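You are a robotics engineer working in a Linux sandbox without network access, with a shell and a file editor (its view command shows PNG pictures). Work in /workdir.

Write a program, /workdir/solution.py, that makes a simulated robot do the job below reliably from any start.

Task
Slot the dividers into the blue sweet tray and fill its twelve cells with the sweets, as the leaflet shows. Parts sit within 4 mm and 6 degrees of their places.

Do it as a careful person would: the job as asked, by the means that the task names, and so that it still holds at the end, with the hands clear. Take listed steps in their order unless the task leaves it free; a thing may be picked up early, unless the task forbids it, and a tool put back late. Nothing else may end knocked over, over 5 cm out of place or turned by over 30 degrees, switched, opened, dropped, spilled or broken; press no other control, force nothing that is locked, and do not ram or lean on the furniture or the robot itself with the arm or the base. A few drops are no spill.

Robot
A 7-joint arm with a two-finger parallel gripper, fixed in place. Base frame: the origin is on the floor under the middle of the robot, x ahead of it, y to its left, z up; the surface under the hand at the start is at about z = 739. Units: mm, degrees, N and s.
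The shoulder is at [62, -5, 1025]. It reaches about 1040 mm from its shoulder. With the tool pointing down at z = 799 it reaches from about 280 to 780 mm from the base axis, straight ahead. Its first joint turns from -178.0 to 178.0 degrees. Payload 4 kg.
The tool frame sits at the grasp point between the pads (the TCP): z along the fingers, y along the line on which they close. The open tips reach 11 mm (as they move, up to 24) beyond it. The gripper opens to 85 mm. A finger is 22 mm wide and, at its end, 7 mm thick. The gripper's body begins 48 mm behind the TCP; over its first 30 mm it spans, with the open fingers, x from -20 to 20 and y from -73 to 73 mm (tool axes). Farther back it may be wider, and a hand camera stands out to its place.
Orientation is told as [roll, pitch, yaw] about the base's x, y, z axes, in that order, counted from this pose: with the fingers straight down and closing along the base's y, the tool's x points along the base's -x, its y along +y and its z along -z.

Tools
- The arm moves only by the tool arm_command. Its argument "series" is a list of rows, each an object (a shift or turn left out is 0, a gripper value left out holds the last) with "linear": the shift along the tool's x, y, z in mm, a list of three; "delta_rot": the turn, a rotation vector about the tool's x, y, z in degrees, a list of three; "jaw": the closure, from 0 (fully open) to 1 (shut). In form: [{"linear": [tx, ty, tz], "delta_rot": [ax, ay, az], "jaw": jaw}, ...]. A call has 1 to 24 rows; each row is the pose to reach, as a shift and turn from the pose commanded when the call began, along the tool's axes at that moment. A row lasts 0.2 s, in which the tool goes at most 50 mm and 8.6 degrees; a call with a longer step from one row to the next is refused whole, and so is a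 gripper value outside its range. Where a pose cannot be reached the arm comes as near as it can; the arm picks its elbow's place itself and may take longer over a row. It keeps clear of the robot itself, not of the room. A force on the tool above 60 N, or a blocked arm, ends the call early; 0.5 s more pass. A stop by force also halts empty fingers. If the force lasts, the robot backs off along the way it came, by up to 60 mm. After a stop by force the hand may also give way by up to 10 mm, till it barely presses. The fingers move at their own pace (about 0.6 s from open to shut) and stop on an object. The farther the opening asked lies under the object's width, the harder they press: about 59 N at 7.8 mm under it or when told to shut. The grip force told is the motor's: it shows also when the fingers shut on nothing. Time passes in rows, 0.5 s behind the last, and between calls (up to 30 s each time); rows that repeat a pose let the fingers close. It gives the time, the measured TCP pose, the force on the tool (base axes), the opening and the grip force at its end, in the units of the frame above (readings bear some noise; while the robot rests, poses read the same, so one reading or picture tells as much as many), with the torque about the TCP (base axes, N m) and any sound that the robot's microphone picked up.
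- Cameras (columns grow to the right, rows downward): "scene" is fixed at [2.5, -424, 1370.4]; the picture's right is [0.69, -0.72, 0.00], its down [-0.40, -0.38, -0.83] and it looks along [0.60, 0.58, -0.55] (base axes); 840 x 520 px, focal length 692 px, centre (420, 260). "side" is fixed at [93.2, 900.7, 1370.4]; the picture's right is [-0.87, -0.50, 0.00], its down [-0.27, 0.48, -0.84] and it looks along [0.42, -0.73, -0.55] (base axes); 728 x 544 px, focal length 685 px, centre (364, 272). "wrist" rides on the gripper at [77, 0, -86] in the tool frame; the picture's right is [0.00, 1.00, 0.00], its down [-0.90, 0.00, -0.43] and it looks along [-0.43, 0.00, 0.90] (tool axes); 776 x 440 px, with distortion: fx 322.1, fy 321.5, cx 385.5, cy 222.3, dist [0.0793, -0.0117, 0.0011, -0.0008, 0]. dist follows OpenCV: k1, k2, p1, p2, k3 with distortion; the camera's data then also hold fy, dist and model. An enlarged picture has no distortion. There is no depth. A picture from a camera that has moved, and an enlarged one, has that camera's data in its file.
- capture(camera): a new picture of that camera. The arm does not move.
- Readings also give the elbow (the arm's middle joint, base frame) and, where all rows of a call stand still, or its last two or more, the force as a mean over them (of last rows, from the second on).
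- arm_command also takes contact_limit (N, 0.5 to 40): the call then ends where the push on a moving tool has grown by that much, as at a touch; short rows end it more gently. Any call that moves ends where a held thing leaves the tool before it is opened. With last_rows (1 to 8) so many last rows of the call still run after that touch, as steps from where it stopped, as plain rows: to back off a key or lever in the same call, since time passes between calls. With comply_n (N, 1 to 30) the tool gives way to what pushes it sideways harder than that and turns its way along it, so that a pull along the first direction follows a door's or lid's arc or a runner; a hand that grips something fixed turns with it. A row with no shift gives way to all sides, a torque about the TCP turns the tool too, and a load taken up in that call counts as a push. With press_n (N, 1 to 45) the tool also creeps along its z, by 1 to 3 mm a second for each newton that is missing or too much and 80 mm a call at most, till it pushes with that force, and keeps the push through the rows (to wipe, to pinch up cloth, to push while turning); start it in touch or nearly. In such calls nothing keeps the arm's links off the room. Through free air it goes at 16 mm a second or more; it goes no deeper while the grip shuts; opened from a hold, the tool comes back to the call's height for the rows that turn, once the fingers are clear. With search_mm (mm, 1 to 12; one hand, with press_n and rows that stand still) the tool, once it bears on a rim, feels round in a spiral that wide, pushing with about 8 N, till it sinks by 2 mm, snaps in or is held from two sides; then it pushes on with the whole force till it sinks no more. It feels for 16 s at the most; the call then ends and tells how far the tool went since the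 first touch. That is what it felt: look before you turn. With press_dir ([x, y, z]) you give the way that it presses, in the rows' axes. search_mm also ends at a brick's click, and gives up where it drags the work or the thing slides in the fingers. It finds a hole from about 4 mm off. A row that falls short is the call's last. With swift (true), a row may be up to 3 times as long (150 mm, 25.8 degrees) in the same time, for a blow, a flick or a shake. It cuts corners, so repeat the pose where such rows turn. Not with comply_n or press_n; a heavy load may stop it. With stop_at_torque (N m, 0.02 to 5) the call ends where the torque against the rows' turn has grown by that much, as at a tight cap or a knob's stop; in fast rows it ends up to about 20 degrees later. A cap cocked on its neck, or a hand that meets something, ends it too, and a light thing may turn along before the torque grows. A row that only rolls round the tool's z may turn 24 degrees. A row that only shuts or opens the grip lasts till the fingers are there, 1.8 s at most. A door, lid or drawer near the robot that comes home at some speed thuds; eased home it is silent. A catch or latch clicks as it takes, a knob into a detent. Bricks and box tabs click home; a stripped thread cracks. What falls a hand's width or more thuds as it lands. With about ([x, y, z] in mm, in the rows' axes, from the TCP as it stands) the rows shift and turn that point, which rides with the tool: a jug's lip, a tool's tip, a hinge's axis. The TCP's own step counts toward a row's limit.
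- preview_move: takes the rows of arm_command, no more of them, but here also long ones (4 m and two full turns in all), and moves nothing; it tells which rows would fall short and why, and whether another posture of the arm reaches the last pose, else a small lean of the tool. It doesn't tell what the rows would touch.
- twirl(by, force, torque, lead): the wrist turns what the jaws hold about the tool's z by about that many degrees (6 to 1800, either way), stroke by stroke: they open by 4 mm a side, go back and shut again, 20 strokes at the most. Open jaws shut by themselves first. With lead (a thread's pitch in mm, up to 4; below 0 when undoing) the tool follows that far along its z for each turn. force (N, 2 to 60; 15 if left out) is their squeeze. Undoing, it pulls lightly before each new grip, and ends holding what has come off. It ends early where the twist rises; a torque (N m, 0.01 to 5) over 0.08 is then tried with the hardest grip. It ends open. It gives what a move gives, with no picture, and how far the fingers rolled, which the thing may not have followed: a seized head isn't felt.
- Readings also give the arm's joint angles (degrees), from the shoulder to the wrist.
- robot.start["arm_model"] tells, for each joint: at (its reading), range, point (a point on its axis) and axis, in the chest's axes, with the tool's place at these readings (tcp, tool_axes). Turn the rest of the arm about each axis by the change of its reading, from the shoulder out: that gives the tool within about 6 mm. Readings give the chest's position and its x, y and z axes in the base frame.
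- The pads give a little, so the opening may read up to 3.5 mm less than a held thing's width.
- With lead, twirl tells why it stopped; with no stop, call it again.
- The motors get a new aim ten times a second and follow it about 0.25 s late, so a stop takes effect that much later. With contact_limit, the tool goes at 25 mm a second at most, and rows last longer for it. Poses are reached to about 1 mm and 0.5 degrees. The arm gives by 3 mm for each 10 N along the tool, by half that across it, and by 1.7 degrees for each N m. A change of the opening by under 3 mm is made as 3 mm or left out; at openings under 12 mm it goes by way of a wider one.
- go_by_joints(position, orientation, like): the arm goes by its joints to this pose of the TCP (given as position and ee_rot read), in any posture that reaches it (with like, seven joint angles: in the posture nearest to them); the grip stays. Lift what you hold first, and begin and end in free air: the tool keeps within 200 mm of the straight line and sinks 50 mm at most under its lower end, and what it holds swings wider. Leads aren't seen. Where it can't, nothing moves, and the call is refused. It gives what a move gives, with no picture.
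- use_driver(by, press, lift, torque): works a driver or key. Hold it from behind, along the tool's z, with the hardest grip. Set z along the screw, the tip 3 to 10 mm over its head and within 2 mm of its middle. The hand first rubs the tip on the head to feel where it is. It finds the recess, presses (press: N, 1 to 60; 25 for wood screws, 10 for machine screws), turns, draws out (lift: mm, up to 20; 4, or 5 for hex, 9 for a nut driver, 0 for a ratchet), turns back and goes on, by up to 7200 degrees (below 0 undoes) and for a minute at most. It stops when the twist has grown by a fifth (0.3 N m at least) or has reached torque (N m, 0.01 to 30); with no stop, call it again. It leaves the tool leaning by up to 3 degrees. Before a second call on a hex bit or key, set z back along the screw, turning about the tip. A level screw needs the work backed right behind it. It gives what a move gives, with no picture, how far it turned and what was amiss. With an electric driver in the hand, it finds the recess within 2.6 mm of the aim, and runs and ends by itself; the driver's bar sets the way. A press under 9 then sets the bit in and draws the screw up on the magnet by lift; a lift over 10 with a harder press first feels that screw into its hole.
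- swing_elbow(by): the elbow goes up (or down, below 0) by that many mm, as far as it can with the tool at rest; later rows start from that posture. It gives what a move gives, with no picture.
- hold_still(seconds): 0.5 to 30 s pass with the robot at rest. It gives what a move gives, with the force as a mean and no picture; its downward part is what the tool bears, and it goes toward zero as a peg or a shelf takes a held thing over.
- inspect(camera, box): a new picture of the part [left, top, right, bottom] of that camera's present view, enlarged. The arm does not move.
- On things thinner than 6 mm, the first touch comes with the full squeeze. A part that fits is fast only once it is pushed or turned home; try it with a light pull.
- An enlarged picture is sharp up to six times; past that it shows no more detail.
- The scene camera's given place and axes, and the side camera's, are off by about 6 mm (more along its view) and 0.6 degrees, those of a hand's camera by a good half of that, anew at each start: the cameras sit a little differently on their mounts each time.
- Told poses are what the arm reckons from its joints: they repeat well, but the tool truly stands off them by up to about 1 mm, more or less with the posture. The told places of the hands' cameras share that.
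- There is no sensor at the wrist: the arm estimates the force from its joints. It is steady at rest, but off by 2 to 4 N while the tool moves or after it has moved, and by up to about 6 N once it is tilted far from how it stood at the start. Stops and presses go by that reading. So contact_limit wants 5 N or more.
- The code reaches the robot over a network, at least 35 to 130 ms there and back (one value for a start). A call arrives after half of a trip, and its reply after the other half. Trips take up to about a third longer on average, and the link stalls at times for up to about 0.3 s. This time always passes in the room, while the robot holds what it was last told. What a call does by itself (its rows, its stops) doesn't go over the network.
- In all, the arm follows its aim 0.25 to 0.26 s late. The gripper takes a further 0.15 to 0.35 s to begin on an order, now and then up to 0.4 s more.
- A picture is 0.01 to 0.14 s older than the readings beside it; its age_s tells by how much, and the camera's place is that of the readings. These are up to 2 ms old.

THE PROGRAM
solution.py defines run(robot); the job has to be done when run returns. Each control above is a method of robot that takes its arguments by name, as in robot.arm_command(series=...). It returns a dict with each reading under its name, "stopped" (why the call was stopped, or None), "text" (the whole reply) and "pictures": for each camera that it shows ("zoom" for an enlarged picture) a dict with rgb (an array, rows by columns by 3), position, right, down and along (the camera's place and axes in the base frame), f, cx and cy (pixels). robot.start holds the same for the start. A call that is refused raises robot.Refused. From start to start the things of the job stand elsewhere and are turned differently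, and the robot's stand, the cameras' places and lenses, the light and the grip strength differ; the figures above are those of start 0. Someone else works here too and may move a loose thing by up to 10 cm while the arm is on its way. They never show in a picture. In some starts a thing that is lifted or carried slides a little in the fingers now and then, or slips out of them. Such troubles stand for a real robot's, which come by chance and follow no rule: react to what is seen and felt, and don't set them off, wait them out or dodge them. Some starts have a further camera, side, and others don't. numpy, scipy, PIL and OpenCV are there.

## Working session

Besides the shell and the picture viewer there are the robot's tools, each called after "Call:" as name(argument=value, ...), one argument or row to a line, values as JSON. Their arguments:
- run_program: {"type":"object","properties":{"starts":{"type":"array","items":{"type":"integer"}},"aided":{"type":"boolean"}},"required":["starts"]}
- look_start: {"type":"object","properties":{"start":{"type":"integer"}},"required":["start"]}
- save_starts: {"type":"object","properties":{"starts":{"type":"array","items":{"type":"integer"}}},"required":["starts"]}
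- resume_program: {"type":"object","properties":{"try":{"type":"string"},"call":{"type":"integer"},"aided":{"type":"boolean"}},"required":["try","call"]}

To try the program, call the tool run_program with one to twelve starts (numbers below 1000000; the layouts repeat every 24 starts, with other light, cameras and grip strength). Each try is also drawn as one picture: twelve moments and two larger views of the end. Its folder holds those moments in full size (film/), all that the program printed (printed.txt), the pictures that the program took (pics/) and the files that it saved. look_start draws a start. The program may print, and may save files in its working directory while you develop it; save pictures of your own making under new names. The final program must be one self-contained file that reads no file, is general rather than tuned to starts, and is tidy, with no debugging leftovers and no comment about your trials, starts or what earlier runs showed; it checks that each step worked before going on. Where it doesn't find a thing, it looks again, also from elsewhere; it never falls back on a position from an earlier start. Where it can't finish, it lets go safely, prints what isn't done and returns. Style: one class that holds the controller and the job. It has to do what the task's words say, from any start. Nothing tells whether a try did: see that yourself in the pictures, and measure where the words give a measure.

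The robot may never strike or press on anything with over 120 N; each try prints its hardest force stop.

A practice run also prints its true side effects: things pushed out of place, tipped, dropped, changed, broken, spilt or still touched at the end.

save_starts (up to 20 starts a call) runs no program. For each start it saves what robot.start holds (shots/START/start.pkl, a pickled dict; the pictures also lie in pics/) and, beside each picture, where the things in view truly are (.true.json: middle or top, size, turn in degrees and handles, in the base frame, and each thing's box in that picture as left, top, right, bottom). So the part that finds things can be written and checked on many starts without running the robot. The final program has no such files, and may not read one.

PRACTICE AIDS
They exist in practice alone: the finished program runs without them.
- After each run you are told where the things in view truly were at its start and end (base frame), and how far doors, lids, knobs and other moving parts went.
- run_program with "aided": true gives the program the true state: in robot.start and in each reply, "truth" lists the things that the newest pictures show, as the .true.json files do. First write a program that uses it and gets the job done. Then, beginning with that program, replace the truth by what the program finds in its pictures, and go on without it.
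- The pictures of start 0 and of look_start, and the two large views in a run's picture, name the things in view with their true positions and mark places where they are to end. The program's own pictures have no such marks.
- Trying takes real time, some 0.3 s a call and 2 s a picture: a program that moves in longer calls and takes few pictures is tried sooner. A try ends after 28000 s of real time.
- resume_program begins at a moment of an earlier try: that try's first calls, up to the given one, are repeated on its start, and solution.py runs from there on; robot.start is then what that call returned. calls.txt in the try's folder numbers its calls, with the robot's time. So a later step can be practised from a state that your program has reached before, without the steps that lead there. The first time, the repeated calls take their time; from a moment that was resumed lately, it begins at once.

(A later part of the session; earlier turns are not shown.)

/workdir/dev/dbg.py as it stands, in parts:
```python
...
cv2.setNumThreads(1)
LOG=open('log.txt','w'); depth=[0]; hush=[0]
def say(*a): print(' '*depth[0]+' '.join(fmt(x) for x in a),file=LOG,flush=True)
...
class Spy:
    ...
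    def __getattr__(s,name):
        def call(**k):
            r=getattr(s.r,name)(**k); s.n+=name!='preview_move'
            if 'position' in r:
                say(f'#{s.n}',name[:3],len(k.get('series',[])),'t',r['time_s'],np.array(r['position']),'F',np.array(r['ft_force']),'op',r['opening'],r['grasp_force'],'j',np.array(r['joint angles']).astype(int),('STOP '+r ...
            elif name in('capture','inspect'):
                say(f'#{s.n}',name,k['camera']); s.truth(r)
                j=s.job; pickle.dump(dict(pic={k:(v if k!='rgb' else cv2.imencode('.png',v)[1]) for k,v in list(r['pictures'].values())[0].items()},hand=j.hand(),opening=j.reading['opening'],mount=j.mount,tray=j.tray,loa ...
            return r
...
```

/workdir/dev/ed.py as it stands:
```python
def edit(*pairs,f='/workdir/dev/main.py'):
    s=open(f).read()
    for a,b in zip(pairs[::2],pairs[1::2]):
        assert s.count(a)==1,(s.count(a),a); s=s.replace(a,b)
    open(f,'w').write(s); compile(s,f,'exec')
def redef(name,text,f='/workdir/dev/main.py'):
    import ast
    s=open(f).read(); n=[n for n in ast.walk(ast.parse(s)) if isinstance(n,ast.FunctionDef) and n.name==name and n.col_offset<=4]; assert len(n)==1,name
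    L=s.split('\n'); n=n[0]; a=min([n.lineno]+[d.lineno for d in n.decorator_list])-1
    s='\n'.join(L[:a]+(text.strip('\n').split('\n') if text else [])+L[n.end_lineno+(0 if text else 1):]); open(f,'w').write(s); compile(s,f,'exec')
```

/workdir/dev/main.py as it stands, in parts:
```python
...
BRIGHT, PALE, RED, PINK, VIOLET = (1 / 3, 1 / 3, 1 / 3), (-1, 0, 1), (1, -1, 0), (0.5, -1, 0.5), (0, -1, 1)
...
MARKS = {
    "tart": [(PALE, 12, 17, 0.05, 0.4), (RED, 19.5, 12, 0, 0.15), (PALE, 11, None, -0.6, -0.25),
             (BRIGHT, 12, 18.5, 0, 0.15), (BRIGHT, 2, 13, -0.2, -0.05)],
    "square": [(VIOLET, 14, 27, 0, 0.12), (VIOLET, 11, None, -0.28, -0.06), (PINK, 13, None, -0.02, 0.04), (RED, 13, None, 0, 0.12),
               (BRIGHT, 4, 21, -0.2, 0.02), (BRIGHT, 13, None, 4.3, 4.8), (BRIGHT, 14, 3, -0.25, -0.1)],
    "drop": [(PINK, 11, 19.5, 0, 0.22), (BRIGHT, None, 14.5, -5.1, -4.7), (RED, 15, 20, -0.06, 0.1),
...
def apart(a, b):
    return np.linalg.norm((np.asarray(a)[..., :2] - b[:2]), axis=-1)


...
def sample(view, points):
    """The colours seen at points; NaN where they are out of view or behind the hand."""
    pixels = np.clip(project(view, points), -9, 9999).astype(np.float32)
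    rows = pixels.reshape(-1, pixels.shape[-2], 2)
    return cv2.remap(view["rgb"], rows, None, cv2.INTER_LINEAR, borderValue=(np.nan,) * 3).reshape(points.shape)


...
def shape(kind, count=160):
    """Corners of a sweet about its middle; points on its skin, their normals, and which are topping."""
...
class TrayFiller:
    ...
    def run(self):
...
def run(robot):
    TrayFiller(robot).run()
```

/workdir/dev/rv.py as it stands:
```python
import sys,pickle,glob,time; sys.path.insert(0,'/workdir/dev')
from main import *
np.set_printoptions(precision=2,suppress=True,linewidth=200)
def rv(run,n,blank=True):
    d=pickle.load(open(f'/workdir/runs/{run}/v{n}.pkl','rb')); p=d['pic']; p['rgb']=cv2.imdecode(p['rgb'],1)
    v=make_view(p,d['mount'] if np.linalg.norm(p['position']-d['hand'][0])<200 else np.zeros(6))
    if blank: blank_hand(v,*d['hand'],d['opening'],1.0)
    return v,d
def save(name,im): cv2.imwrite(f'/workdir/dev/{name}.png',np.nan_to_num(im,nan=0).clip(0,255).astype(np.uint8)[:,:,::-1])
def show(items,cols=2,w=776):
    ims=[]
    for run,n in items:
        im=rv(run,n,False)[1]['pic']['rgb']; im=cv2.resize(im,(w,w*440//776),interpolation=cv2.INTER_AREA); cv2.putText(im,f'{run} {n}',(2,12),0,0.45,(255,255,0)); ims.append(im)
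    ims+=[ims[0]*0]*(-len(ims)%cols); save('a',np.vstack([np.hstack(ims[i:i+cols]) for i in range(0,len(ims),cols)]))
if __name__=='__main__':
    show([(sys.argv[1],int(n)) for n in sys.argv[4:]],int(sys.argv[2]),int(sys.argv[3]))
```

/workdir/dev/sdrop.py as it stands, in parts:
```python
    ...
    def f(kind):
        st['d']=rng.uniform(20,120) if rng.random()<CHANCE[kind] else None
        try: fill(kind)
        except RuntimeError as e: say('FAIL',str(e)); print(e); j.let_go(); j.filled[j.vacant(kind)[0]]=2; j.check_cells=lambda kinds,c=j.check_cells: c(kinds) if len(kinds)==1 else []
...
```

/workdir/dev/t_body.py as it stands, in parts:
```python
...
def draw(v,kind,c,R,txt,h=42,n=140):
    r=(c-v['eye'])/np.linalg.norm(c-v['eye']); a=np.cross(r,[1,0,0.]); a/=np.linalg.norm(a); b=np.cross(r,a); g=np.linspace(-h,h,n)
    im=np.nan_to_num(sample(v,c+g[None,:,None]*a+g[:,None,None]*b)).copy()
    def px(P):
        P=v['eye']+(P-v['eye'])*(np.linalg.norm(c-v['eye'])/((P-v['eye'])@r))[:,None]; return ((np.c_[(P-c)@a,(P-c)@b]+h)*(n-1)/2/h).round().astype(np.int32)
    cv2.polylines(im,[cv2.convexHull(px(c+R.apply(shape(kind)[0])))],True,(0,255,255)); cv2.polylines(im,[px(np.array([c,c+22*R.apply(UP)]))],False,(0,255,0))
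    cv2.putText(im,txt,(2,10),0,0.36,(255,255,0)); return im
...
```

Call:
run_program(
  starts=[220,221,222,223,224,225],
  aided=true,
)

```text
start 220: the program ran to its end; ended at 1734 s after 1028 calls; force stops 0; side effects: none; picture: runs/035_start220/film.png
truly, at the start (base frame, mm): blue sweet tray middle [654.0, 291.0, 749.0], turned -62.0 degrees; long divider middle [500.0, 222.0, 753.0], turned -56.0 degrees; long divider middle [524.0, 238.0, 753.0], turned -56.0 degrees; short divider middle [427.0, 173.0, 753.0], turned -56.0 degrees; short divider middle [452.0, 190.0, 753.0], turned -56.0 degrees; short divider middle [476.0, 206.0, 753.0], turned -56.0 degrees; coconut tart middle [383.0, 497.0, 745.0], turned -155.0 degrees; coconut drop middle [559.0, 559.0, 748.0], turned 78.0 degrees; pink coconut square middle [579.0, 458.0, 748.0], turned -64.0 degrees; coconut tart middle [453.0, 539.0, 745.0], turned -12.0 degrees; pink coconut square middle [360.0, 366.0, 748.0], turned -93.0 degrees; tamarind ball middle [410.0, 422.0, 749.0], turned 114.0 degrees; tamarind ball middle [504.0, 64.0, 749.0], turned -79.0 degrees; pink coconut square middle [785.0, 113.0, 748.0], turned -154.0 degrees; coconut tart middle [861.0, 255.0, 745.0], turned 66.0 degrees; pink coconut square middle [669.0, 7.0, 748.0], turned 104.0 degrees
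truly, at the end (base frame, mm): blue sweet tray middle [656.0, 291.0, 749.0], turned -62.0 degrees; long divider middle [629.0, 277.0, 752.0], turned -62.0 degrees; long divider middle [683.0, 305.0, 752.0], turned -62.0 degrees; short divider middle [628.0, 345.0, 752.0], turned 27.0 degrees; short divider middle [656.0, 291.0, 752.0], turned 28.0 degrees; short divider middle [685.0, 237.0, 752.0], turned 28.0 degrees; coconut tart middle [559.0, 343.0, 749.0], turned -164.0 degrees; coconut drop middle [588.0, 291.0, 752.0], turned 73.0 degrees; pink coconut square middle [696.0, 347.0, 752.0], turned 28.0 degrees; coconut tart middle [754.0, 239.0, 749.0], turned 0.0 degrees; pink coconut square middle [614.0, 372.0, 752.0], turned -62.0 degrees; tamarind ball middle [645.0, 318.0, 753.0], turned 143.0 degrees; tamarind ball middle [670.0, 264.0, 753.0], turned -95.0 degrees; pink coconut square middle [700.0, 211.0, 752.0], turned -152.0 degrees; coconut tart middle [667.0, 401.0, 749.0], turned 109.0 degrees; pink coconut square middle [616.0, 236.0, 752.0], turned 118.0 degrees
a drop that has fallen could not be set upright
Not done: a drop to centre
real 1683 cpu 280

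start 221: the program ran to its end; ended at 2363 s after 1434 calls; force stops 0; side effects: none; picture: runs/035_start221/film.png
truly, at the start (base frame, mm): blue sweet tray middle [668.0, 124.0, 753.0], turned -86.0 degrees; long divider middle [493.0, 101.0, 757.0], turned -84.0 degrees; long divider middle [522.0, 104.0, 757.0], turned -84.0 degrees; short divider middle [407.0, 93.0, 757.0], turned -84.0 degrees; short divider middle [436.0, 96.0, 757.0], turned -84.0 degrees; short divider middle [464.0, 98.0, 757.0], turned -84.0 degrees; coconut tart middle [544.0, 377.0, 749.0], turned -132.0 degrees; coconut drop middle [467.0, 261.0, 752.0], turned -82.0 degrees; pink coconut square middle [395.0, 296.0, 752.0], turned -35.0 degrees; coconut tart middle [710.0, 321.0, 749.0], turned -143.0 degrees; pink coconut square middle [474.0, 420.0, 752.0], turned 112.0 degrees; tamarind ball middle [708.0, 445.0, 753.0], turned -117.0 degrees; tamarind ball middle [452.0, -180.0, 753.0], turned -84.0 degrees; pink coconut square middle [723.0, -151.0, 752.0], turned 136.0 degrees; coconut tart middle [485.0, -98.0, 749.0], turned -117.0 degrees; pink coconut square middle [753.0, -64.0, 752.0], turned -105.0 degrees
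truly, at the end (base frame, mm): blue sweet tray middle [670.0, 127.0, 753.0], turned -86.0 degrees; long divider middle [640.0, 125.0, 756.0], turned -86.0 degrees; long divider middle [701.0, 130.0, 756.0], turned -86.0 degrees; short divider middle [675.0, 67.0, 756.0], turned -176.0 degrees; short divider middle [670.0, 128.0, 756.0], turned -176.0 degrees; short divider middle [666.0, 188.0, 756.0], turned -175.0 degrees; coconut tart middle [603.0, 213.0, 753.0], turned -113.0 degrees; coconut drop middle [733.0, 101.0, 756.0], turned -63.0 degrees; pink coconut square middle [664.0, 218.0, 756.0], turned -85.0 degrees; coconut tart middle [725.0, 223.0, 753.0], turned -123.0 degrees; pink coconut square middle [677.0, 35.0, 756.0], turned 4.0 degrees; tamarind ball middle [667.0, 160.0, 757.0], turned -103.0 degrees; tamarind ball middle [673.0, 96.0, 757.0], turned -110.0 degrees; pink coconut square middle [730.0, 161.0, 756.0], turned -176.0 degrees; coconut tart middle [738.0, 39.0, 753.0], turned -113.0 degrees; pink coconut square middle [642.0, -57.0, 756.0], turned 164.0 degrees
a square that has fallen could not be set upright
a drop that has fallen could not be set upright
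Not done: a square to centre, a drop to centre
real 2436 cpu 524

start 222: the program ran to its end; ended at 3302 s after 2049 calls; force stops 0; side effects: press wheel tipped; sweet3 broken; press wheel was pushed out of place; picture: runs/035_start222/film.png
truly, at the start (base frame, mm): blue sweet tray middle [690.0, 26.0, 748.0], turned -101.0 degrees; long divider middle [541.0, 84.0, 752.0], turned -100.0 degrees; long divider middle [569.0, 79.0, 752.0], turned -100.0 degrees; short divider middle [455.0, 99.0, 752.0], turned -100.0 degrees; short divider middle [483.0, 94.0, 752.0], turned -100.0 degrees; short divider middle [512.0, 89.0, 752.0], turned -100.0 degrees; coconut tart middle [523.0, 403.0, 744.0], turned 97.0 degrees; coconut drop middle [713.0, 256.0, 747.0], turned 131.0 degrees; pink coconut square middle [830.0, 168.0, 747.0], turned -170.0 degrees; coconut tart middle [613.0, 258.0, 744.0], turned 39.0 degrees; pink coconut square middle [595.0, 340.0, 747.0], turned 165.0 degrees; tamarind ball middle [502.0, 278.0, 748.0], turned -149.0 degrees; tamarind ball middle [802.0, -244.0, 748.0], turned 75.0 degrees; pink coconut square middle [414.0, -131.0, 747.0], turned 84.0 degrees; coconut tart middle [640.0, -173.0, 744.0], turned -115.0 degrees; pink coconut square middle [561.0, -137.0, 747.0], turned -105.0 degrees
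truly, at the end (base frame, mm): blue sweet tray middle [692.0, 26.0, 748.0], turned -101.0 degrees; long divider middle [662.0, 31.0, 751.0], turned -101.0 degrees; long divider middle [722.0, 20.0, 751.0], turned -100.0 degrees; short divider middle [681.0, -34.0, 751.0], turned 169.0 degrees; short divider middle [692.0, 26.0, 751.0], turned 169.0 degrees; short divider middle [703.0, 86.0, 751.0], turned 169.0 degrees; coconut tart middle [735.0, -75.0, 748.0], turned 86.0 degrees; coconut drop middle [748.0, -15.0, 751.0], turned 156.0 degrees; pink coconut square middle [758.0, 45.0, 751.0], turned 170.0 degrees; coconut tart middle [540.0, 254.0, 744.0], turned -35.0 degrees; pink coconut square middle [709.0, 116.0, 751.0], turned 169.0 degrees; tamarind ball middle [698.0, 56.0, 752.0], turned -144.0 degrees; tamarind ball middle [689.0, -4.0, 752.0], turned 134.0 degrees; pink coconut square middle [676.0, -64.0, 751.0], turned 80.0 degrees; coconut tart middle [769.0, 105.0, 748.0], turned -109.0 degrees; pink coconut square middle [627.0, 7.0, 751.0], turned -100.0 degrees
a tart could not be put in its cell
Not done: a tart to centre
real 3408 cpu 809

start 223: the program ran to its end; ended at 1992 s after 1295 calls; force stops 1, the hardest at 60 N; side effects: none; picture: runs/035_start223/film.png
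truly, at the start (base frame, mm): blue sweet tray middle [689.0, 327.0, 753.0], turned -80.0 degrees; long divider middle [526.0, 297.0, 757.0], turned -68.0 degrees; long divider middle [553.0, 308.0, 757.0], turned -68.0 degrees; short divider middle [445.0, 265.0, 757.0], turned -68.0 degrees; short divider middle [472.0, 276.0, 757.0], turned -68.0 degrees; short divider middle [499.0, 286.0, 757.0], turned -68.0 degrees; coconut tart middle [450.0, 540.0, 749.0], turned -59.0 degrees; coconut drop middle [564.0, 509.0, 752.0], turned 48.0 degrees; pink coconut square middle [428.0, 421.0, 752.0], turned -121.0 degrees; coconut tart middle [842.0, 545.0, 749.0], turned 42.0 degrees; pink coconut square middle [648.0, 589.0, 752.0], turned 26.0 degrees; tamarind ball middle [672.0, 528.0, 753.0], turned -66.0 degrees; tamarind ball middle [616.0, 77.0, 753.0], turned 112.0 degrees; pink coconut square middle [785.0, 159.0, 752.0], turned -87.0 degrees; coconut tart middle [531.0, 100.0, 749.0], turned 177.0 degrees; pink coconut square middle [732.0, 54.0, 752.0], turned -68.0 degrees
truly, at the end (base frame, mm): blue sweet tray middle [692.0, 328.0, 753.0], turned -80.0 degrees; long divider middle [662.0, 323.0, 757.0], turned -80.0 degrees; long divider middle [722.0, 333.0, 756.0], turned -80.0 degrees; short divider middle [703.0, 268.0, 756.0], turned -170.0 degrees; short divider middle [692.0, 328.0, 756.0], turned -170.0 degrees; short divider middle [681.0, 388.0, 756.0], turned -170.0 degrees; coconut tart middle [736.0, 428.0, 753.0], turned -49.0 degrees; coconut drop middle [759.0, 310.0, 756.0], turned 54.0 degrees; pink coconut square middle [676.0, 418.0, 756.0], turned -170.0 degrees; coconut tart middle [803.0, 413.0, 759.0], turned 95.0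 degrees; pink coconut square middle [747.0, 369.0, 756.0], turned 10.0 degrees; tamarind ball middle [696.0, 299.0, 757.0], turned -17.0 degrees; tamarind ball middle [689.0, 357.0, 757.0], turned 155.0 degrees; pink coconut square middle [765.0, 173.0, 756.0], turned -102.0 degrees; coconut tart middle [769.0, 249.0, 753.0], turned -139.0 degrees; pink coconut square middle [709.0, 237.0, 756.0], turned 10.0 degrees
a tart that has fallen could not be set upright
a square that has fallen could not be set upright
the arm does not get to where it has to work
Not done: a tart to centre, a square to centre, a drop to centre
real 2096 cpu 410

start 224: the program ran to its end; ended at 5853 s after 3450 calls; force stops 0; side effects: sweet8 broken; picture: runs/035_start224/film.png
truly, at the start (base frame, mm): blue sweet tray middle [714.0, 24.0, 764.0], turned -102.0 degrees; long divider middle [548.0, 40.0, 768.0], turned -92.0 degrees; long divider middle [577.0, 39.0, 768.0], turned -92.0 degrees; short divider middle [461.0, 43.0, 768.0], turned -92.0 degrees; short divider middle [490.0, 42.0, 768.0], turned -92.0 degrees; short divider middle [519.0, 41.0, 768.0], turned -92.0 degrees; coconut tart middle [827.0, 251.0, 760.0], turned 96.0 degrees; coconut drop middle [472.0, 206.0, 763.0], turned 20.0 degrees; pink coconut square middle [739.0, 222.0, 763.0], turned -9.0 degrees; coconut tart middle [753.0, 296.0, 760.0], turned -7.0 degrees; pink coconut square middle [592.0, 210.0, 763.0], turned 179.0 degrees; tamarind ball middle [668.0, 225.0, 764.0], turned -113.0 degrees; tamarind ball middle [761.0, -164.0, 764.0], turned 77.0 degrees; pink coconut square middle [568.0, -140.0, 763.0], turned -7.0 degrees; coconut tart middle [548.0, -200.0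, 760.0], turned 171.0 degrees; pink coconut square middle [822.0, -199.0, 763.0], turned 38.0 degrees
truly, at the end (base frame, mm): blue sweet tray middle [715.0, 24.0, 764.0], turned -102.0 degrees; long divider middle [686.0, 32.0, 767.0], turned -102.0 degrees; long divider middle [745.0, 18.0, 767.0], turned -102.0 degrees; short divider middle [702.0, -35.0, 767.0], turned 166.0 degrees; short divider middle [715.0, 24.0, 767.0], turned 167.0 degrees; short divider middle [728.0, 84.0, 767.0], turned 167.0 degrees; coconut tart middle [675.0, 127.0, 764.0], turned 46.0 degrees; coconut drop middle [663.0, 67.0, 767.0], turned -18.0 degrees; pink coconut square middle [735.0, 115.0, 771.0], turned -14.0 degrees; coconut tart middle [794.0, 103.0, 764.0], turned -6.0 degrees; pink coconut square middle [747.0, 221.0, 763.0], turned -162.0 degrees; tamarind ball middle [721.0, 54.0, 768.0], turned -151.0 degrees; tamarind ball middle [708.0, -4.0, 768.0], turned -172.0 degrees; pink coconut square middle [781.0, 41.0, 767.0], turned -12.0 degrees; coconut tart middle [636.0, -52.0, 764.0], turned -138.0 degrees; pink coconut square middle [696.0, -65.0, 767.0], turned -12.0 degrees
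a square could not be put in its cell
a square that has fallen could not be set upright
a square that has fallen could not be set upright
a square that has fallen could not be set upright
a square that has fallen could not be set upright
a square that has fallen could not be set upright
a square that has fallen could not be set upright
a square that has fallen could not be set upright
a square that has fallen could not be set upright
a square that has fallen could not be set upright
a square that has fallen could not be set upright
a square that has fallen could not be set upright
a square that has fallen could not be set upright
Not done: a square to centre, a square to centre
real 5102 cpu 986

start 225: the program did not end by itself; ended at 29719 s after 14166 calls; force stops 0; side effects: none; picture: runs/035_start225/film.png
truly, at the start (base frame, mm): blue sweet tray middle [655.0, 322.0, 759.0], turned -81.0 degrees; long divider middle [477.0, 325.0, 763.0], turned -78.0 degrees; long divider middle [505.0, 331.0, 763.0], turned -78.0 degrees; short divider middle [392.0, 306.0, 763.0], turned -78.0 degrees; short divider middle [420.0, 312.0, 763.0], turned -78.0 degrees; short divider middle [449.0, 318.0, 763.0], turned -78.0 degrees; coconut tart middle [697.0, 514.0, 755.0], turned 152.0 degrees; coconut drop middle [501.0, 539.0, 758.0], turned -24.0 degrees; pink coconut square middle [429.0, 521.0, 758.0], turned -165.0 degrees; coconut tart middle [669.0, 587.0, 755.0], turned 111.0 degrees; pink coconut square middle [371.0, 486.0, 758.0], turned 105.0 degrees; tamarind ball middle [566.0, 478.0, 759.0], turned 113.0 degrees; tamarind ball middle [461.0, 10.0, 759.0], turned -122.0 degrees; pink coconut square middle [785.0, 75.0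, 758.0], turned 155.0 degrees; coconut tart middle [566.0, 107.0, 755.0], turned 115.0 degrees; pink coconut square middle [609.0, 39.0, 758.0], turned -57.0 degrees
truly, at the end (base frame, mm): blue sweet tray middle [619.0, 313.0, 759.0], turned -72.0 degrees; long divider middle [591.0, 303.0, 762.0], turned -72.0 degrees; long divider middle [649.0, 322.0, 762.0], turned -72.0 degrees; short divider middle [639.0, 255.0, 762.0], turned -162.0 degrees; short divider middle [619.0, 312.0, 762.0], turned -162.0 degrees; short divider middle [600.0, 370.0, 762.0], turned -162.0 degrees; coconut tart middle [534.0, 382.0, 759.0], turned -73.0 degrees; coconut drop middle [559.0, 325.0, 762.0], turned -123.0 degrees; pink coconut square middle [669.0, 362.0, 762.0], turned -162.0 degrees; coconut tart middle [650.0, 419.0, 759.0], turned 132.0 degrees; pink coconut square middle [572.0, 266.0, 762.0], turned 109.0 degrees; tamarind ball middle [621.0, 334.0, 764.0], turned -70.0 degrees; tamarind ball middle [490.0, 426.0, 763.0], turned -73.0 degrees; pink coconut square middle [649.0, 227.0, 762.0], turned -161.0 degrees; coconut tart middle [590.0, 206.0, 759.0], turned 168.0 degrees; pink coconut square middle [599.0, 409.0, 762.0], turned -73.0 degrees
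a tart that has fallen could not be set upright
a ball that has fallen could not be set upright
a ball that has fallen could not be set upright
a ball that has fallen could not be set upright
a ball that has fallen could not be set upright
a ball that has fallen could not be set upright
a ball that has fallen could not be set upright
a ball that has fallen could not be set upright
a ball that has fallen could not be set upright
a ball that has fallen could not be set upright
a ball that has fallen could not be set upright
a ball that has fallen could not be set upright
a ball that has fallen could not be set upright
a ball that has fallen could not be set upright
a ball could not be put in its cell
a ball could not be put in its cell
a ball could not be put in its cell
a ball that has fallen could not be set upright
a ball that has fallen could not be set upright
a ball that has fallen could not be set upright
a ball that has fallen could not be set upright
a ball that has fallen could not be set upright
a ball that has fallen could not be set upright
a ball that has fallen could not be set upright
a ball that has fallen could not be set upright
a ball that has fallen could not be set upright
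a ball that has fallen could not be set upright
a ball that has fallen could not be set upright
a ball that has fallen could not be set upright
a ball that has fallen could not be set upright
a ball that has fallen could not be set upright
a ball that has fallen could not be set upright
a ball that has fallen could not be set upright
a ball that has fallen could not be set upright
a ball that has fallen could not be set upright
a ball that has fallen could not be set upright
a ball that has fallen could not be set upright
a ball that has fallen could not be set upright
a ball that has fallen could not be set upright
a ball that has fallen could not be set upright
a ball that has fallen could not be set upright
a ball that has fallen could not be set upright
a ball that has fallen could not be set upright
a ball that has fallen could not be set upright
a ball that has fallen could not be set upright
a ball that has fallen could not be set upright
```

```bash
cd /workdir/dev; python - <<'E'
from ed import *
edit("        def call(**k):\n","        def call(**k):\n            if time.time()-T0>LIMIT: raise TimeoutError('practice time limit')\n","LOG=open(","T0=time.time(); LIMIT=1500\nLOG=open(",f='dbg.py')
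E
cat > E <<'X'
#!/bin/bash
python /workdir/dev/ev.py "$@" | sed 's/ T(\(-\?[0-2]\.[0-9]*\),\(-\?[0-2]\.[0-9]*\)\( y-\?[0-3][.0-9]*\)\?)/ ok/g; s/|[12][48] p[-0-9.]* //g; s/ LEFT\[put_swee\]@[0-9]* notput@[0-9]*//g; s/survey/S/g; s/stand_ set_do/up/g; s/ D[0-9]* S ok/ ./g'
X
chmod +x E; ./E 035 | cut -c1-1150
```

```text
start220 take_p S |ta LEFT[take_swe]@286 ok |ta D109 S B167@409 up B92@442 up B6@475 STOP[take_swe]@491 nottaken@492 S ok |ta . |ta T |sq D109 S empty@817 B94c/90@835 up B94/90@868 up B3/0@902 ok |sq D45 S B86/90@1054 up B5/0@1087 ok |sq ok |sq . |dr D117 S B146@1401 up B145@1434 up B146@1466 up B144@1498 up B146@1531 up B146@1563 up B146@1595 up B146@1627 up FAIL@1646 |dr . |ba D23 S T(1.5,3.) |ba .
start221 take_p S |ta ok |ta D44 S B80@412 up nobody@459 ok |ta . |ta T |sq . |sq . |sq gone@890 S gone@925 S ok |sq gone@1008 S B141c@1089 up D40 LEFT[set_down]@1106 B17c@1141 up B21c@1191 up B25c@1241 up B27c@1291 up B21c@1341 up B20c@1391 up B21c@1441 up FAIL@1464 |dr D86 S B12c@1568 up STOP[set_down]@1581 B23@1600 up B2@1633 LEFT[take_swe]@1656 nottaken@1660 S ok |dr D88 S B74@1846 up STOP[set_down]@1861 B154@1881 up B96@1913 up B149@1949 up STOP[set_down]@1960 nobody@1991 gone@1995 S nobody@2092 gone@2096 S nobody@2192 gone@2196 S nobody@2292 gone@2296 S B108@2392 STOP[retrieve]@2395 B138@2410 STOP[retrieve]@2413 B114@2428 STOP[retrieve]@2431 B114@2446 STOP[retrieve]@2449 B119@2464 STOP[retrieve]@2467 B116@2482 STOP[retrieve]@2485 B118@2501 STOP[retrieve]@2504 B115@2519 STOP[retrieve]@2522 FAIL@2524 |ba . |ba .
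start222 take_p S |ta LEFT[take_swe]@294 D71 S B159/180@368 up STOP[set_down]@382 B160/180@414 up STOP[set_down]@428 nobody@460 ok |ta D89 S nobody@624 ok |ta gone@677 S nobody@759 gone@763 S nobody@845 gone@849 S nobody@931 gone@935 S nobody@1017 gone@1021 S nobody@1103 gone@1107 S nobody@1190 gone@1194 S B90@1276 up B88@1322 up STOP[set_down]@1337 nobody@1370 gone@1374 S nobody@1456 T |ta gone@1506 S nobody@1590 gone@1594 S nobody@1678 gone@1682 S nobody@1766 gone@1770 S nobody@1854 gone@1858 S nobody@1942 gone@1946 S nobody@2031 gone@2035 S nobody@2119 gone@2123 S nobody@2207 gone@2211 S nobody@2295 gone@2299 S nobody@2384 FAIL@2387 |sq ok |sq . |sq . |sq gone@2661 S gone@2696 S gone@2730 S B168@2798 STOP[retrieve]@2801 B158@2816 LEFT[retrieve]@2820 up D31 LEFT[set_down]@2834 B169@2867 up STOP[set_down]@2880 nobody@2912 gone@2916 S nottaken@2968 S nottaken@3021 S gone@3056 S nottaken@3109 S B167@3190 STOP[retrieve]@3193 nobody@3208 gone@3212 S B88/90@3278 up B4/0@3311 ok |dr . |dr D70 S T |ba . |ba .
start223 take_p S |ta STOP[take_swe]@281 nottaken@282 S . |ta ok |ta D118 S T |ta STOP[take_swe]@600 nottaken@601 S D90 S B100@728 STOP[retrieve]@731 B104@745 STOP[retrieve]@748 B83@762 STOP[retrieve]@765 B93@779 STOP[retrieve]@782 B97@797 STOP[retrieve]@800 B89@814 STOP[retrieve]@817 B93@831 STOP[retrieve]@834 B93@848 STOP[retrieve]@851 FAIL@853 |sq . |sq . |sq . |sq gone@1188 S gone@1222 S gone@1258 S gone@1294 S gone@1329 S B102@1421 STOP[retrieve]@1424 B170@1438 STOP[retrieve]@1441 B168@1456 STOP[retrieve]@1459 B90@1474 up nobody@1523 gone@1527 S B95@1632 STOP[retrieve]@1635 B87@1649 STOP[retrieve]@1652 B86@1666 STOP[retrieve]@1669 B96@1683 STOP[retrieve]@1686 B95@1700 STOP[retrieve]@1703 B89@1717 STOP[retrieve]@1720 B96@1734 STOP[retrieve]@1737 B95@1751 STOP[retrieve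]@1754 FAIL@1755 |dr D110 S B6c@1871 up B2@1904 ok |dr D69 S B125@2074 STOP[retrieve]@2077 B154@2091 LEFT[retrieve]@2093 LEFT[retrieve]@2095 take_p STOP[retrieve]@2100 take_p FAIL@2105 |ba D86 S B10c/0@2210 up B1/0@2243 ok |ba D112 S B4c/0@2402 up B2/0@2434 ok
start224 take_p S |ta D105 S B91/84@359 up nobody@406 ok |ta D65 S LEFT[take_swe]@536 nottaken@544 S LEFT[take_swe]@594 nottaken@603 S T |ta ok |ta ok |sq . |sq STOP[put_swee]@924 notput@925 set_do S STOP[put_swee]@998 notput@999 set_do S STOP[put_swee]@1072 notput@1073 set_do S STOP[put_swee]@1145 notput@1146 set_do S STOP[put_swee]@1219 notput@1220 set_do S gone@1265 S STOP[put_swee]@1328 notput@1329 set_do S STOP[put_swee]@1402 notput@1403 set_do S STOP[put_swee]@1477 notput@1478 set_do S gone@1522 S FAIL@1553 |sq LEFT[take_swe]@1573 set_do LEFT[take_swe]@1606 set_do gone@1626 S empty@1681 B3/0@1697 up B2/0@1735 up B3/0@1772 up B3/0@1810 up B3/0@1848 up B2/0@1886 up B4/0@1924 up B4/0@1962 up FAIL@1987 |sq ok |sq gone@2041 S empty@2097 B2/0@2113 up B5/0@2150 up B2/0@2187 up B3/0@2224 up B4/0@2261 up B3/0@2298 up B3/0@2335 up B2/0@2372 up FAIL@2396 |sq gone@2401 S empty@2459 B3/0@2475 up B2/0@2511 up B0/0@2547 up B3/0@2583 up B6/0@2620 up B2/0@2657 up B2/0@2693 up B1/0@2730 stand_ LEFT[stand_up]@2744 set_do FAIL@2758 |sq gone@2763 S empty@2821 B3/0@2837 up B5/0@2874 up B4/0@2911 up B4/0@2948 up B4/0@2985 up B2/0@3022 up B3/0@3059 u
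start225 take_p S |ta D104 S empty@353 B83c/84@371 up STOP[set_down]@383 B84c/84@418 up B87/83@449 up B4/0@482 LEFT[take_swe]@505 ok |ta D99 S empty@622 B155c@640 up B150c@686 nudge B150c@710 nudge B154c@734 nudge B149c@758 nudge B151c@782 up B151c@827 nudge B149c@851 nudge FAIL@860 |ta nottaken@875 S ok |ta ok |sq LEFT[take_swe]@1023 nottaken@1027 S D44 S S set_do ok |sq . |sq . |sq ok |dr D46 S T |dr D119 S B72/79@1761 LEFT[retrieve]@1771 up B69/78@1812 STOP[retrieve]@1815 B71/78@1830 STOP[retrieve]@1833 B65/78@1848 STOP[retrieve]@1851 B68/78@1867 STOP[retrieve]@1870 B73/78@1885 STOP[retrieve]@1888 B72/78@1903 up STOP[set_down]@1917 B3/0@1938 ok |ba D111 S nobody@2133 nottaken@2147 S nobody@2260 notput@2295 set_do S B127c@2379 up B133c@2430 up B131c@2481 up B132c@2532 up B132c@2580 up B132c@2631 up B131c@2681 up B132c@2729 up FAIL@2752 |ba D87 S empty@2853 B15c/31@2871 up STOP[set_down]@2884 B14/28@2903 stand_ LEFT[stand_up]@2913 nobody@2944 gone@2948 S B137c@3020 up nobody@3072 gone@3076 S B128c@3154 up B131c@3205 up B129c@3256 up B135c@3307 up B132c@3358 up B132c@3409 up B131c@3460 up B131c@3512 up FAIL@3535 |ba gone@3540 S empt
```

```bash
cd /workdir/dev; rm -f ../runs/035_start225/v[0-9][0-9][0-9][0-9][0-9].pkl ../runs/035_start225/v[3-9][0-9][0-9][0-9].pkl; rm -rf ../runs/035_start22[45]/pics; cat > fb.py <<'E'
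"""fb.py RUN start:line ... shows the 3 views and logged best fit of the find_body that ended at that line"""
from rv import *
from t_body import draw
import re
def groups(run,line):
    L=open(f'/workdir/runs/{run}/log.txt').read().split('\n')[:line]; i=max(k for k,l in enumerate(L) if '> find_body' in l); kind=L[i].split()[2]; G=[]; caps=[]
    for l in L[i:]:
        m=re.search(r'#(\d+) capture',l)
        if m: caps.append(int(m[1]))
        if '< fit_body' in l:
            if caps: G.append((caps[:3],[])); caps=[]
            G[-1][1].append([float(x) for x in re.findall(r'-?\d+\.?\d*(?:e-?\d+)?',l)])
    return kind,G
if __name__=='__main__':
    ims=[]
    for a in sys.argv[2:]:
        st,line=a.split(':'); run=f'{sys.argv[1]}_start{st}'; kind,G=groups(run,int(line)); caps,F=max(G,key=lambda g:max(g[1])[0]) if max(G[-1][1])[0]>0.55 else G[0]; f=max(F)
        R=Rotation.from_rotvec(f[6:9]) if len(f)>8 else Rotation.from_euler('ZY',[f[5],f[4]],degrees=True)
        ims+=[draw(rv(run,n)[0],kind,np.array(f[1:4]),R,f'{a} {kind[:2]} {f[0]:.2f}' if n==caps[0] else f'R{f[4]:.0f} z{f[3]-rv(run,n)[1]["tray"][2]:.0f}',48,130) for n in caps[:2]]
    ims+=[ims[0]*0]*(-len(ims)%10); save('a',np.vstack([np.hstack(ims[i:i+10]) for i in range(0,len(ims),10)]))
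E
python fb.py 035 220:1401 221:459 221:1089 221:1191 221:1881 221:1949 221:1991 221:2410 222:368 222:460 222:1276 222:2798 222:2867 223:728 223:1421 223:1438 223:1632 223:2074 224:406 224:1697 225:686 225:1812 225:2133 225:2379 225:2871
```

```text
(no output)
```

View /workdir/dev/a.png

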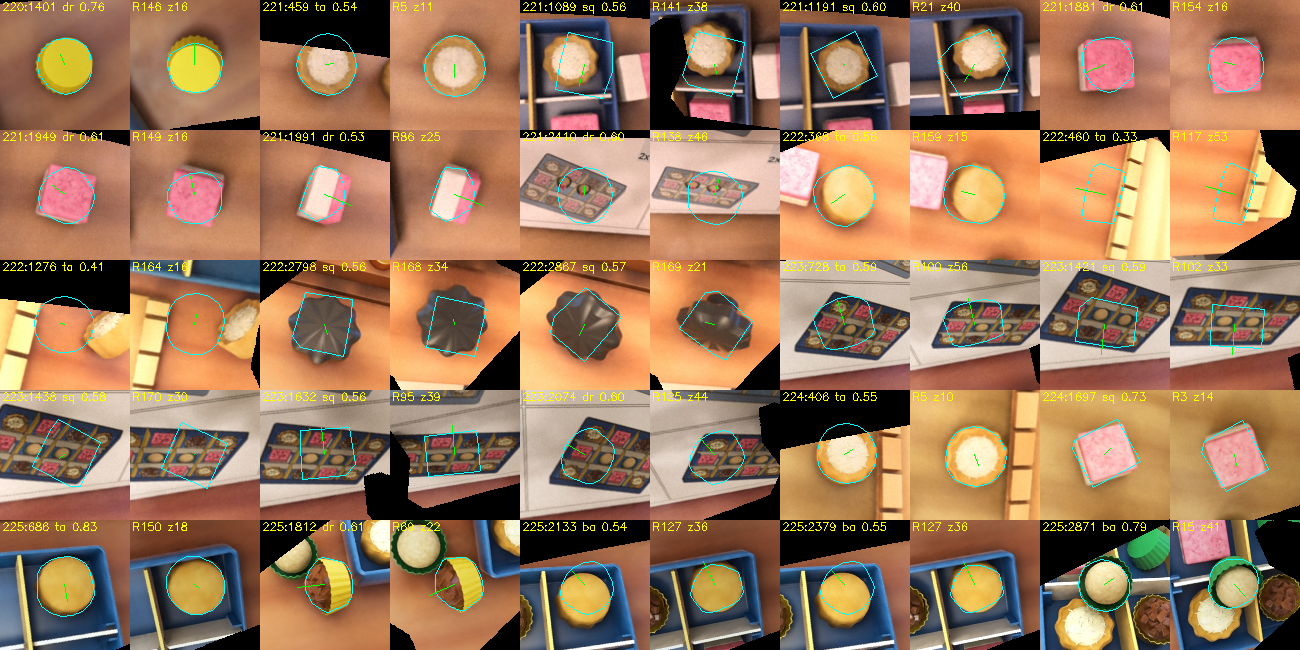

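```bash
cd /workdir; dev/L 035 220 1401 1421 125 | sed 's/ j \[.*\]//'; dev/L 035 220 1434 1435 125; echo; dev/L 035 222 368 384 135| sed 's/ j \[[^]]*\]//'; sed -n '925,1080p' runs/035_start221/log.txt | grep -E "< survey|> find_body" | cut -c1-260
```

```text
 < find_body ([744.9 124. 749.5] R146/1) at [189.2 0.4 16.2]
 < plan_body_grasp (0 ([744.9 124. 761.7 0.3 0. 0.] 40.6 50.6))
 #700 arm 7 [745.1 124.1 801.6] F [-1.4 -0.4 0.8] op 50.5 0 
 #701 arm 12 [744.1 124.2 761.9] F [-1. -0.2 1.9] op 50.5 0.2 
 #702 arm 1 [744.3 123.4 761.3] F [-0.8 0.6 1.] op 46.5 0 
 #703 arm 1 [744.3 123.3 761.3] F [-0.8 0.7 0.4] op 42.5 0.2 
 #704 arm 1 [744.3 123.6 761.6] F [-1.1 0.4 0.6] op 41.5 6.6 
 #705 hol 0 [744.3 123.6 761.6] F [-1.1 0.3 0.6] op 41.5 6.7 
 < pinch None
 > stand_up drop [744.9 124. 749.5] R146/1
 #706 arm 9 [745.2 124. 819.] F [-1. -0.4 1.3] op 41.5 6.3 
 > set_down None 55 0
 #707 arm 19 [759. 108.9 802.1] F [-1.6 -3.2 0.3] op 41.5 7 
 #708 arm 10 [758.7 108.5 761.5] F [0.3 -2.3 -0.2] op 41.5 6.9 
 #709 arm 1 [758.7 108.5 761.3] F [0.2 -2.9 0.1] op 53.6 0.1 
 #710 arm 6 [758.9 108.7 804.] F [0.1 -1.2 -0.9] op 53.6 0.1 
 < set_down [758.4 119. 733.3]
 < stand_up [758.4 119. 733.3]
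 #711 arm 3 [758.7 109. 814.2] F [-2.1 -2.4 -1.8] op 53.6 0.2 
 > find_body drop ([758.4 119. 733.3] [744.9 124. 749.5])
 #712 swi 0 [758.5 109.1 813.9] F [-1.9 -2.5 -0.2] op 53.6 0 SHORT out of reach, approached as fa
 < find_body ([757.3 136.7 749.3] R145/-1) at [183.8 17.3 16.]
 < plan_body_grasp (0.246 ([757.3 136.7 761.6 1.1 0. 0.] 40.6 50.6))

 < find_body ([581.8 300.6 748.8] R159/104) at [-250.5 -157.7 15.4] err [-0.2 1.6 4.8] tilt 180
 < plan_body_grasp (0 ([582.9 304.6 764.2 74.9 -15. 0.] 43.7 53.7))
 #191 arm 13 [582.9 304.3 804.3] F [0.1 -0.5 1.1] op 54.4 0 
 #192 arm 12 [582.8 304.5 764.] F [1.1 -1.6 1.6] op 54.4 0 
 #193 arm 1 [582.7 304.4 764.] F [1. -1.4 1.5] op 49.3 0.2 
 #194 arm 1 [582.7 304.4 764.] F [1.1 -1.5 1.7] op 46.4 0.2 
 #195 arm 1 [582.7 304.5 764.] F [1.1 -1.5 1.7] op 43.2 0.1 
 #196 arm 1 [582.7 304.4 764.] F [1.1 -1.4 1.7] op 40.3 0.1 
 #197 hol 0 [582.7 304.4 764.] F [1.1 -1.6 1.7] op 40.3 0.1 
 < pinch None
 > stand_up tart [581.8 300.6 748.8] R159/104
 #198 arm 9 [583. 304.8 822.1] F [0.1 0.3 0.] op 40.3 0.1 
 > set_down None 55 45
 #199 arm 16 [530.1 183.3 808.2] F [1.7 0.1 1.5] op 40.3 0.1 
 #200 arm 10 [529.6 183.5 780.3] F [2.3 1.1 1.8] op 40.3 0 STOP stopped in row 9: the force on the tool cha
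 #201 arm 1 [529.5 184.8 783.6] F [1.6 1. 7.4] op 54.0 0.2 
 #202 arm 7 [528.7 141.8 798.4] F [2.1 0.6 1.5] op 54.4 0 
  < survey None 6 ((ball [ 288 -239]) (ball [-312   59]) (drop [-149 -192]) (drop [176 -24]) (square [-321 -186]) (square [ 452 -234])) 12472
  < survey None 5 ((ball [-312   58]) (ball [ 288 -239]) (drop [-149 -193]) (drop [176 -25]) (square [ 453 -234])) 12533
   > find_body square ([ 467.6 -342.1  739.8] [729.4  -5.  754.8] [759.4 -79.  754.8] [431.4 287.  754.8])
```

```bash
cd /workdir/dev; cat > t_col.py <<'E'
from rv import *
from multiprocessing import Pool
def one(run):
    acc={k:[[],[]] for k in MARKS}; fs=sorted(glob.glob(run+'/v*.pkl'),key=lambda f:int(f.split('/v')[-1][:-4]))[25:125:2]
    for f in fs:
        v,d=rv(run.split('/')[-1],int(f.split('/v')[-1][:-4]))
        if d['tray'] is None or not 150<v['eye'][2]-d['tray'][2]<230: continue
        for t in d['truth'] or []:
            k=t['name'].split()[-1]; c=np.array(t['centre'])
            if k in MARKS and t['tilt']==0 and t['foot_top_z'][0]<d['tray'][2]+2 and 70<apart(c,v['eye'])<200:
                _,s,n,top=shape(k); R=Rotation.from_euler('z',t['yaw'],degrees=True); r=(v['eye']-c)/np.linalg.norm(v['eye']-c); L=np.log(sample(v,c+R.apply(s))+25); ok=(R.apply(n)@r>0.25)&~np.isnan(L[:,0])
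                acc[k][0]+=list(L[ok&~top]); acc[k][1]+=list(L[ok&top])
    return {k:[np.median(a,0) if len(a)>10 else np.full(3,np.nan) for a in acc[k]] for k in acc}
O=Pool(2).map(one,[r for a in('019','021','033','034') for r in glob.glob(f'/workdir/runs/{a}_start*')])
B=np.array([BRIGHT,PALE,PINK]).T
for k in MARKS:
    A=np.array([o[k] for o in O])@B
    print(k,'case',np.nanmean(A[:,0],0),np.nanstd(A[:,0],0),'top',np.nanmean(A[:,1],0),np.nanstd(A[:,1],0),'range',np.nanmin(A[:,1],0),np.nanmax(A[:,1],0))
E
export OMP_NUM_THREADS=1; python t_col.py
```

```text
tart case [ 4.94 -0.84 -0.12] [0.15 0.14 0.06] top [ 5.51 -0.1  -0.04] [0.08 0.08 0.03] range [ 5.36 -0.26 -0.09] [ 5.63  0.02 -0.  ]
square case [ 5.15 -0.27  0.  ] [0.14 0.07 0.05] top [ 5.3  -0.29  0.24] [0.12 0.11 0.07] range [ 4.92 -0.63  0.1 ] [ 5.5  -0.11  0.35]
drop case [ 4.48 -1.14 -0.21] [0.12 0.22 0.1 ] top [ 4.68 -0.75  0.07] [0.11 0.12 0.06] range [ 4.5  -1.09 -0.07] [ 4.96 -0.51  0.18]
ball case [ 4.19 -0.2  -0.4 ] [0.15 0.09 0.07] top [ 5.27 -0.34 -0.05] [0.13 0.07 0.04] range [ 4.86 -0.51 -0.16] [ 5.46 -0.14  0.02]
```

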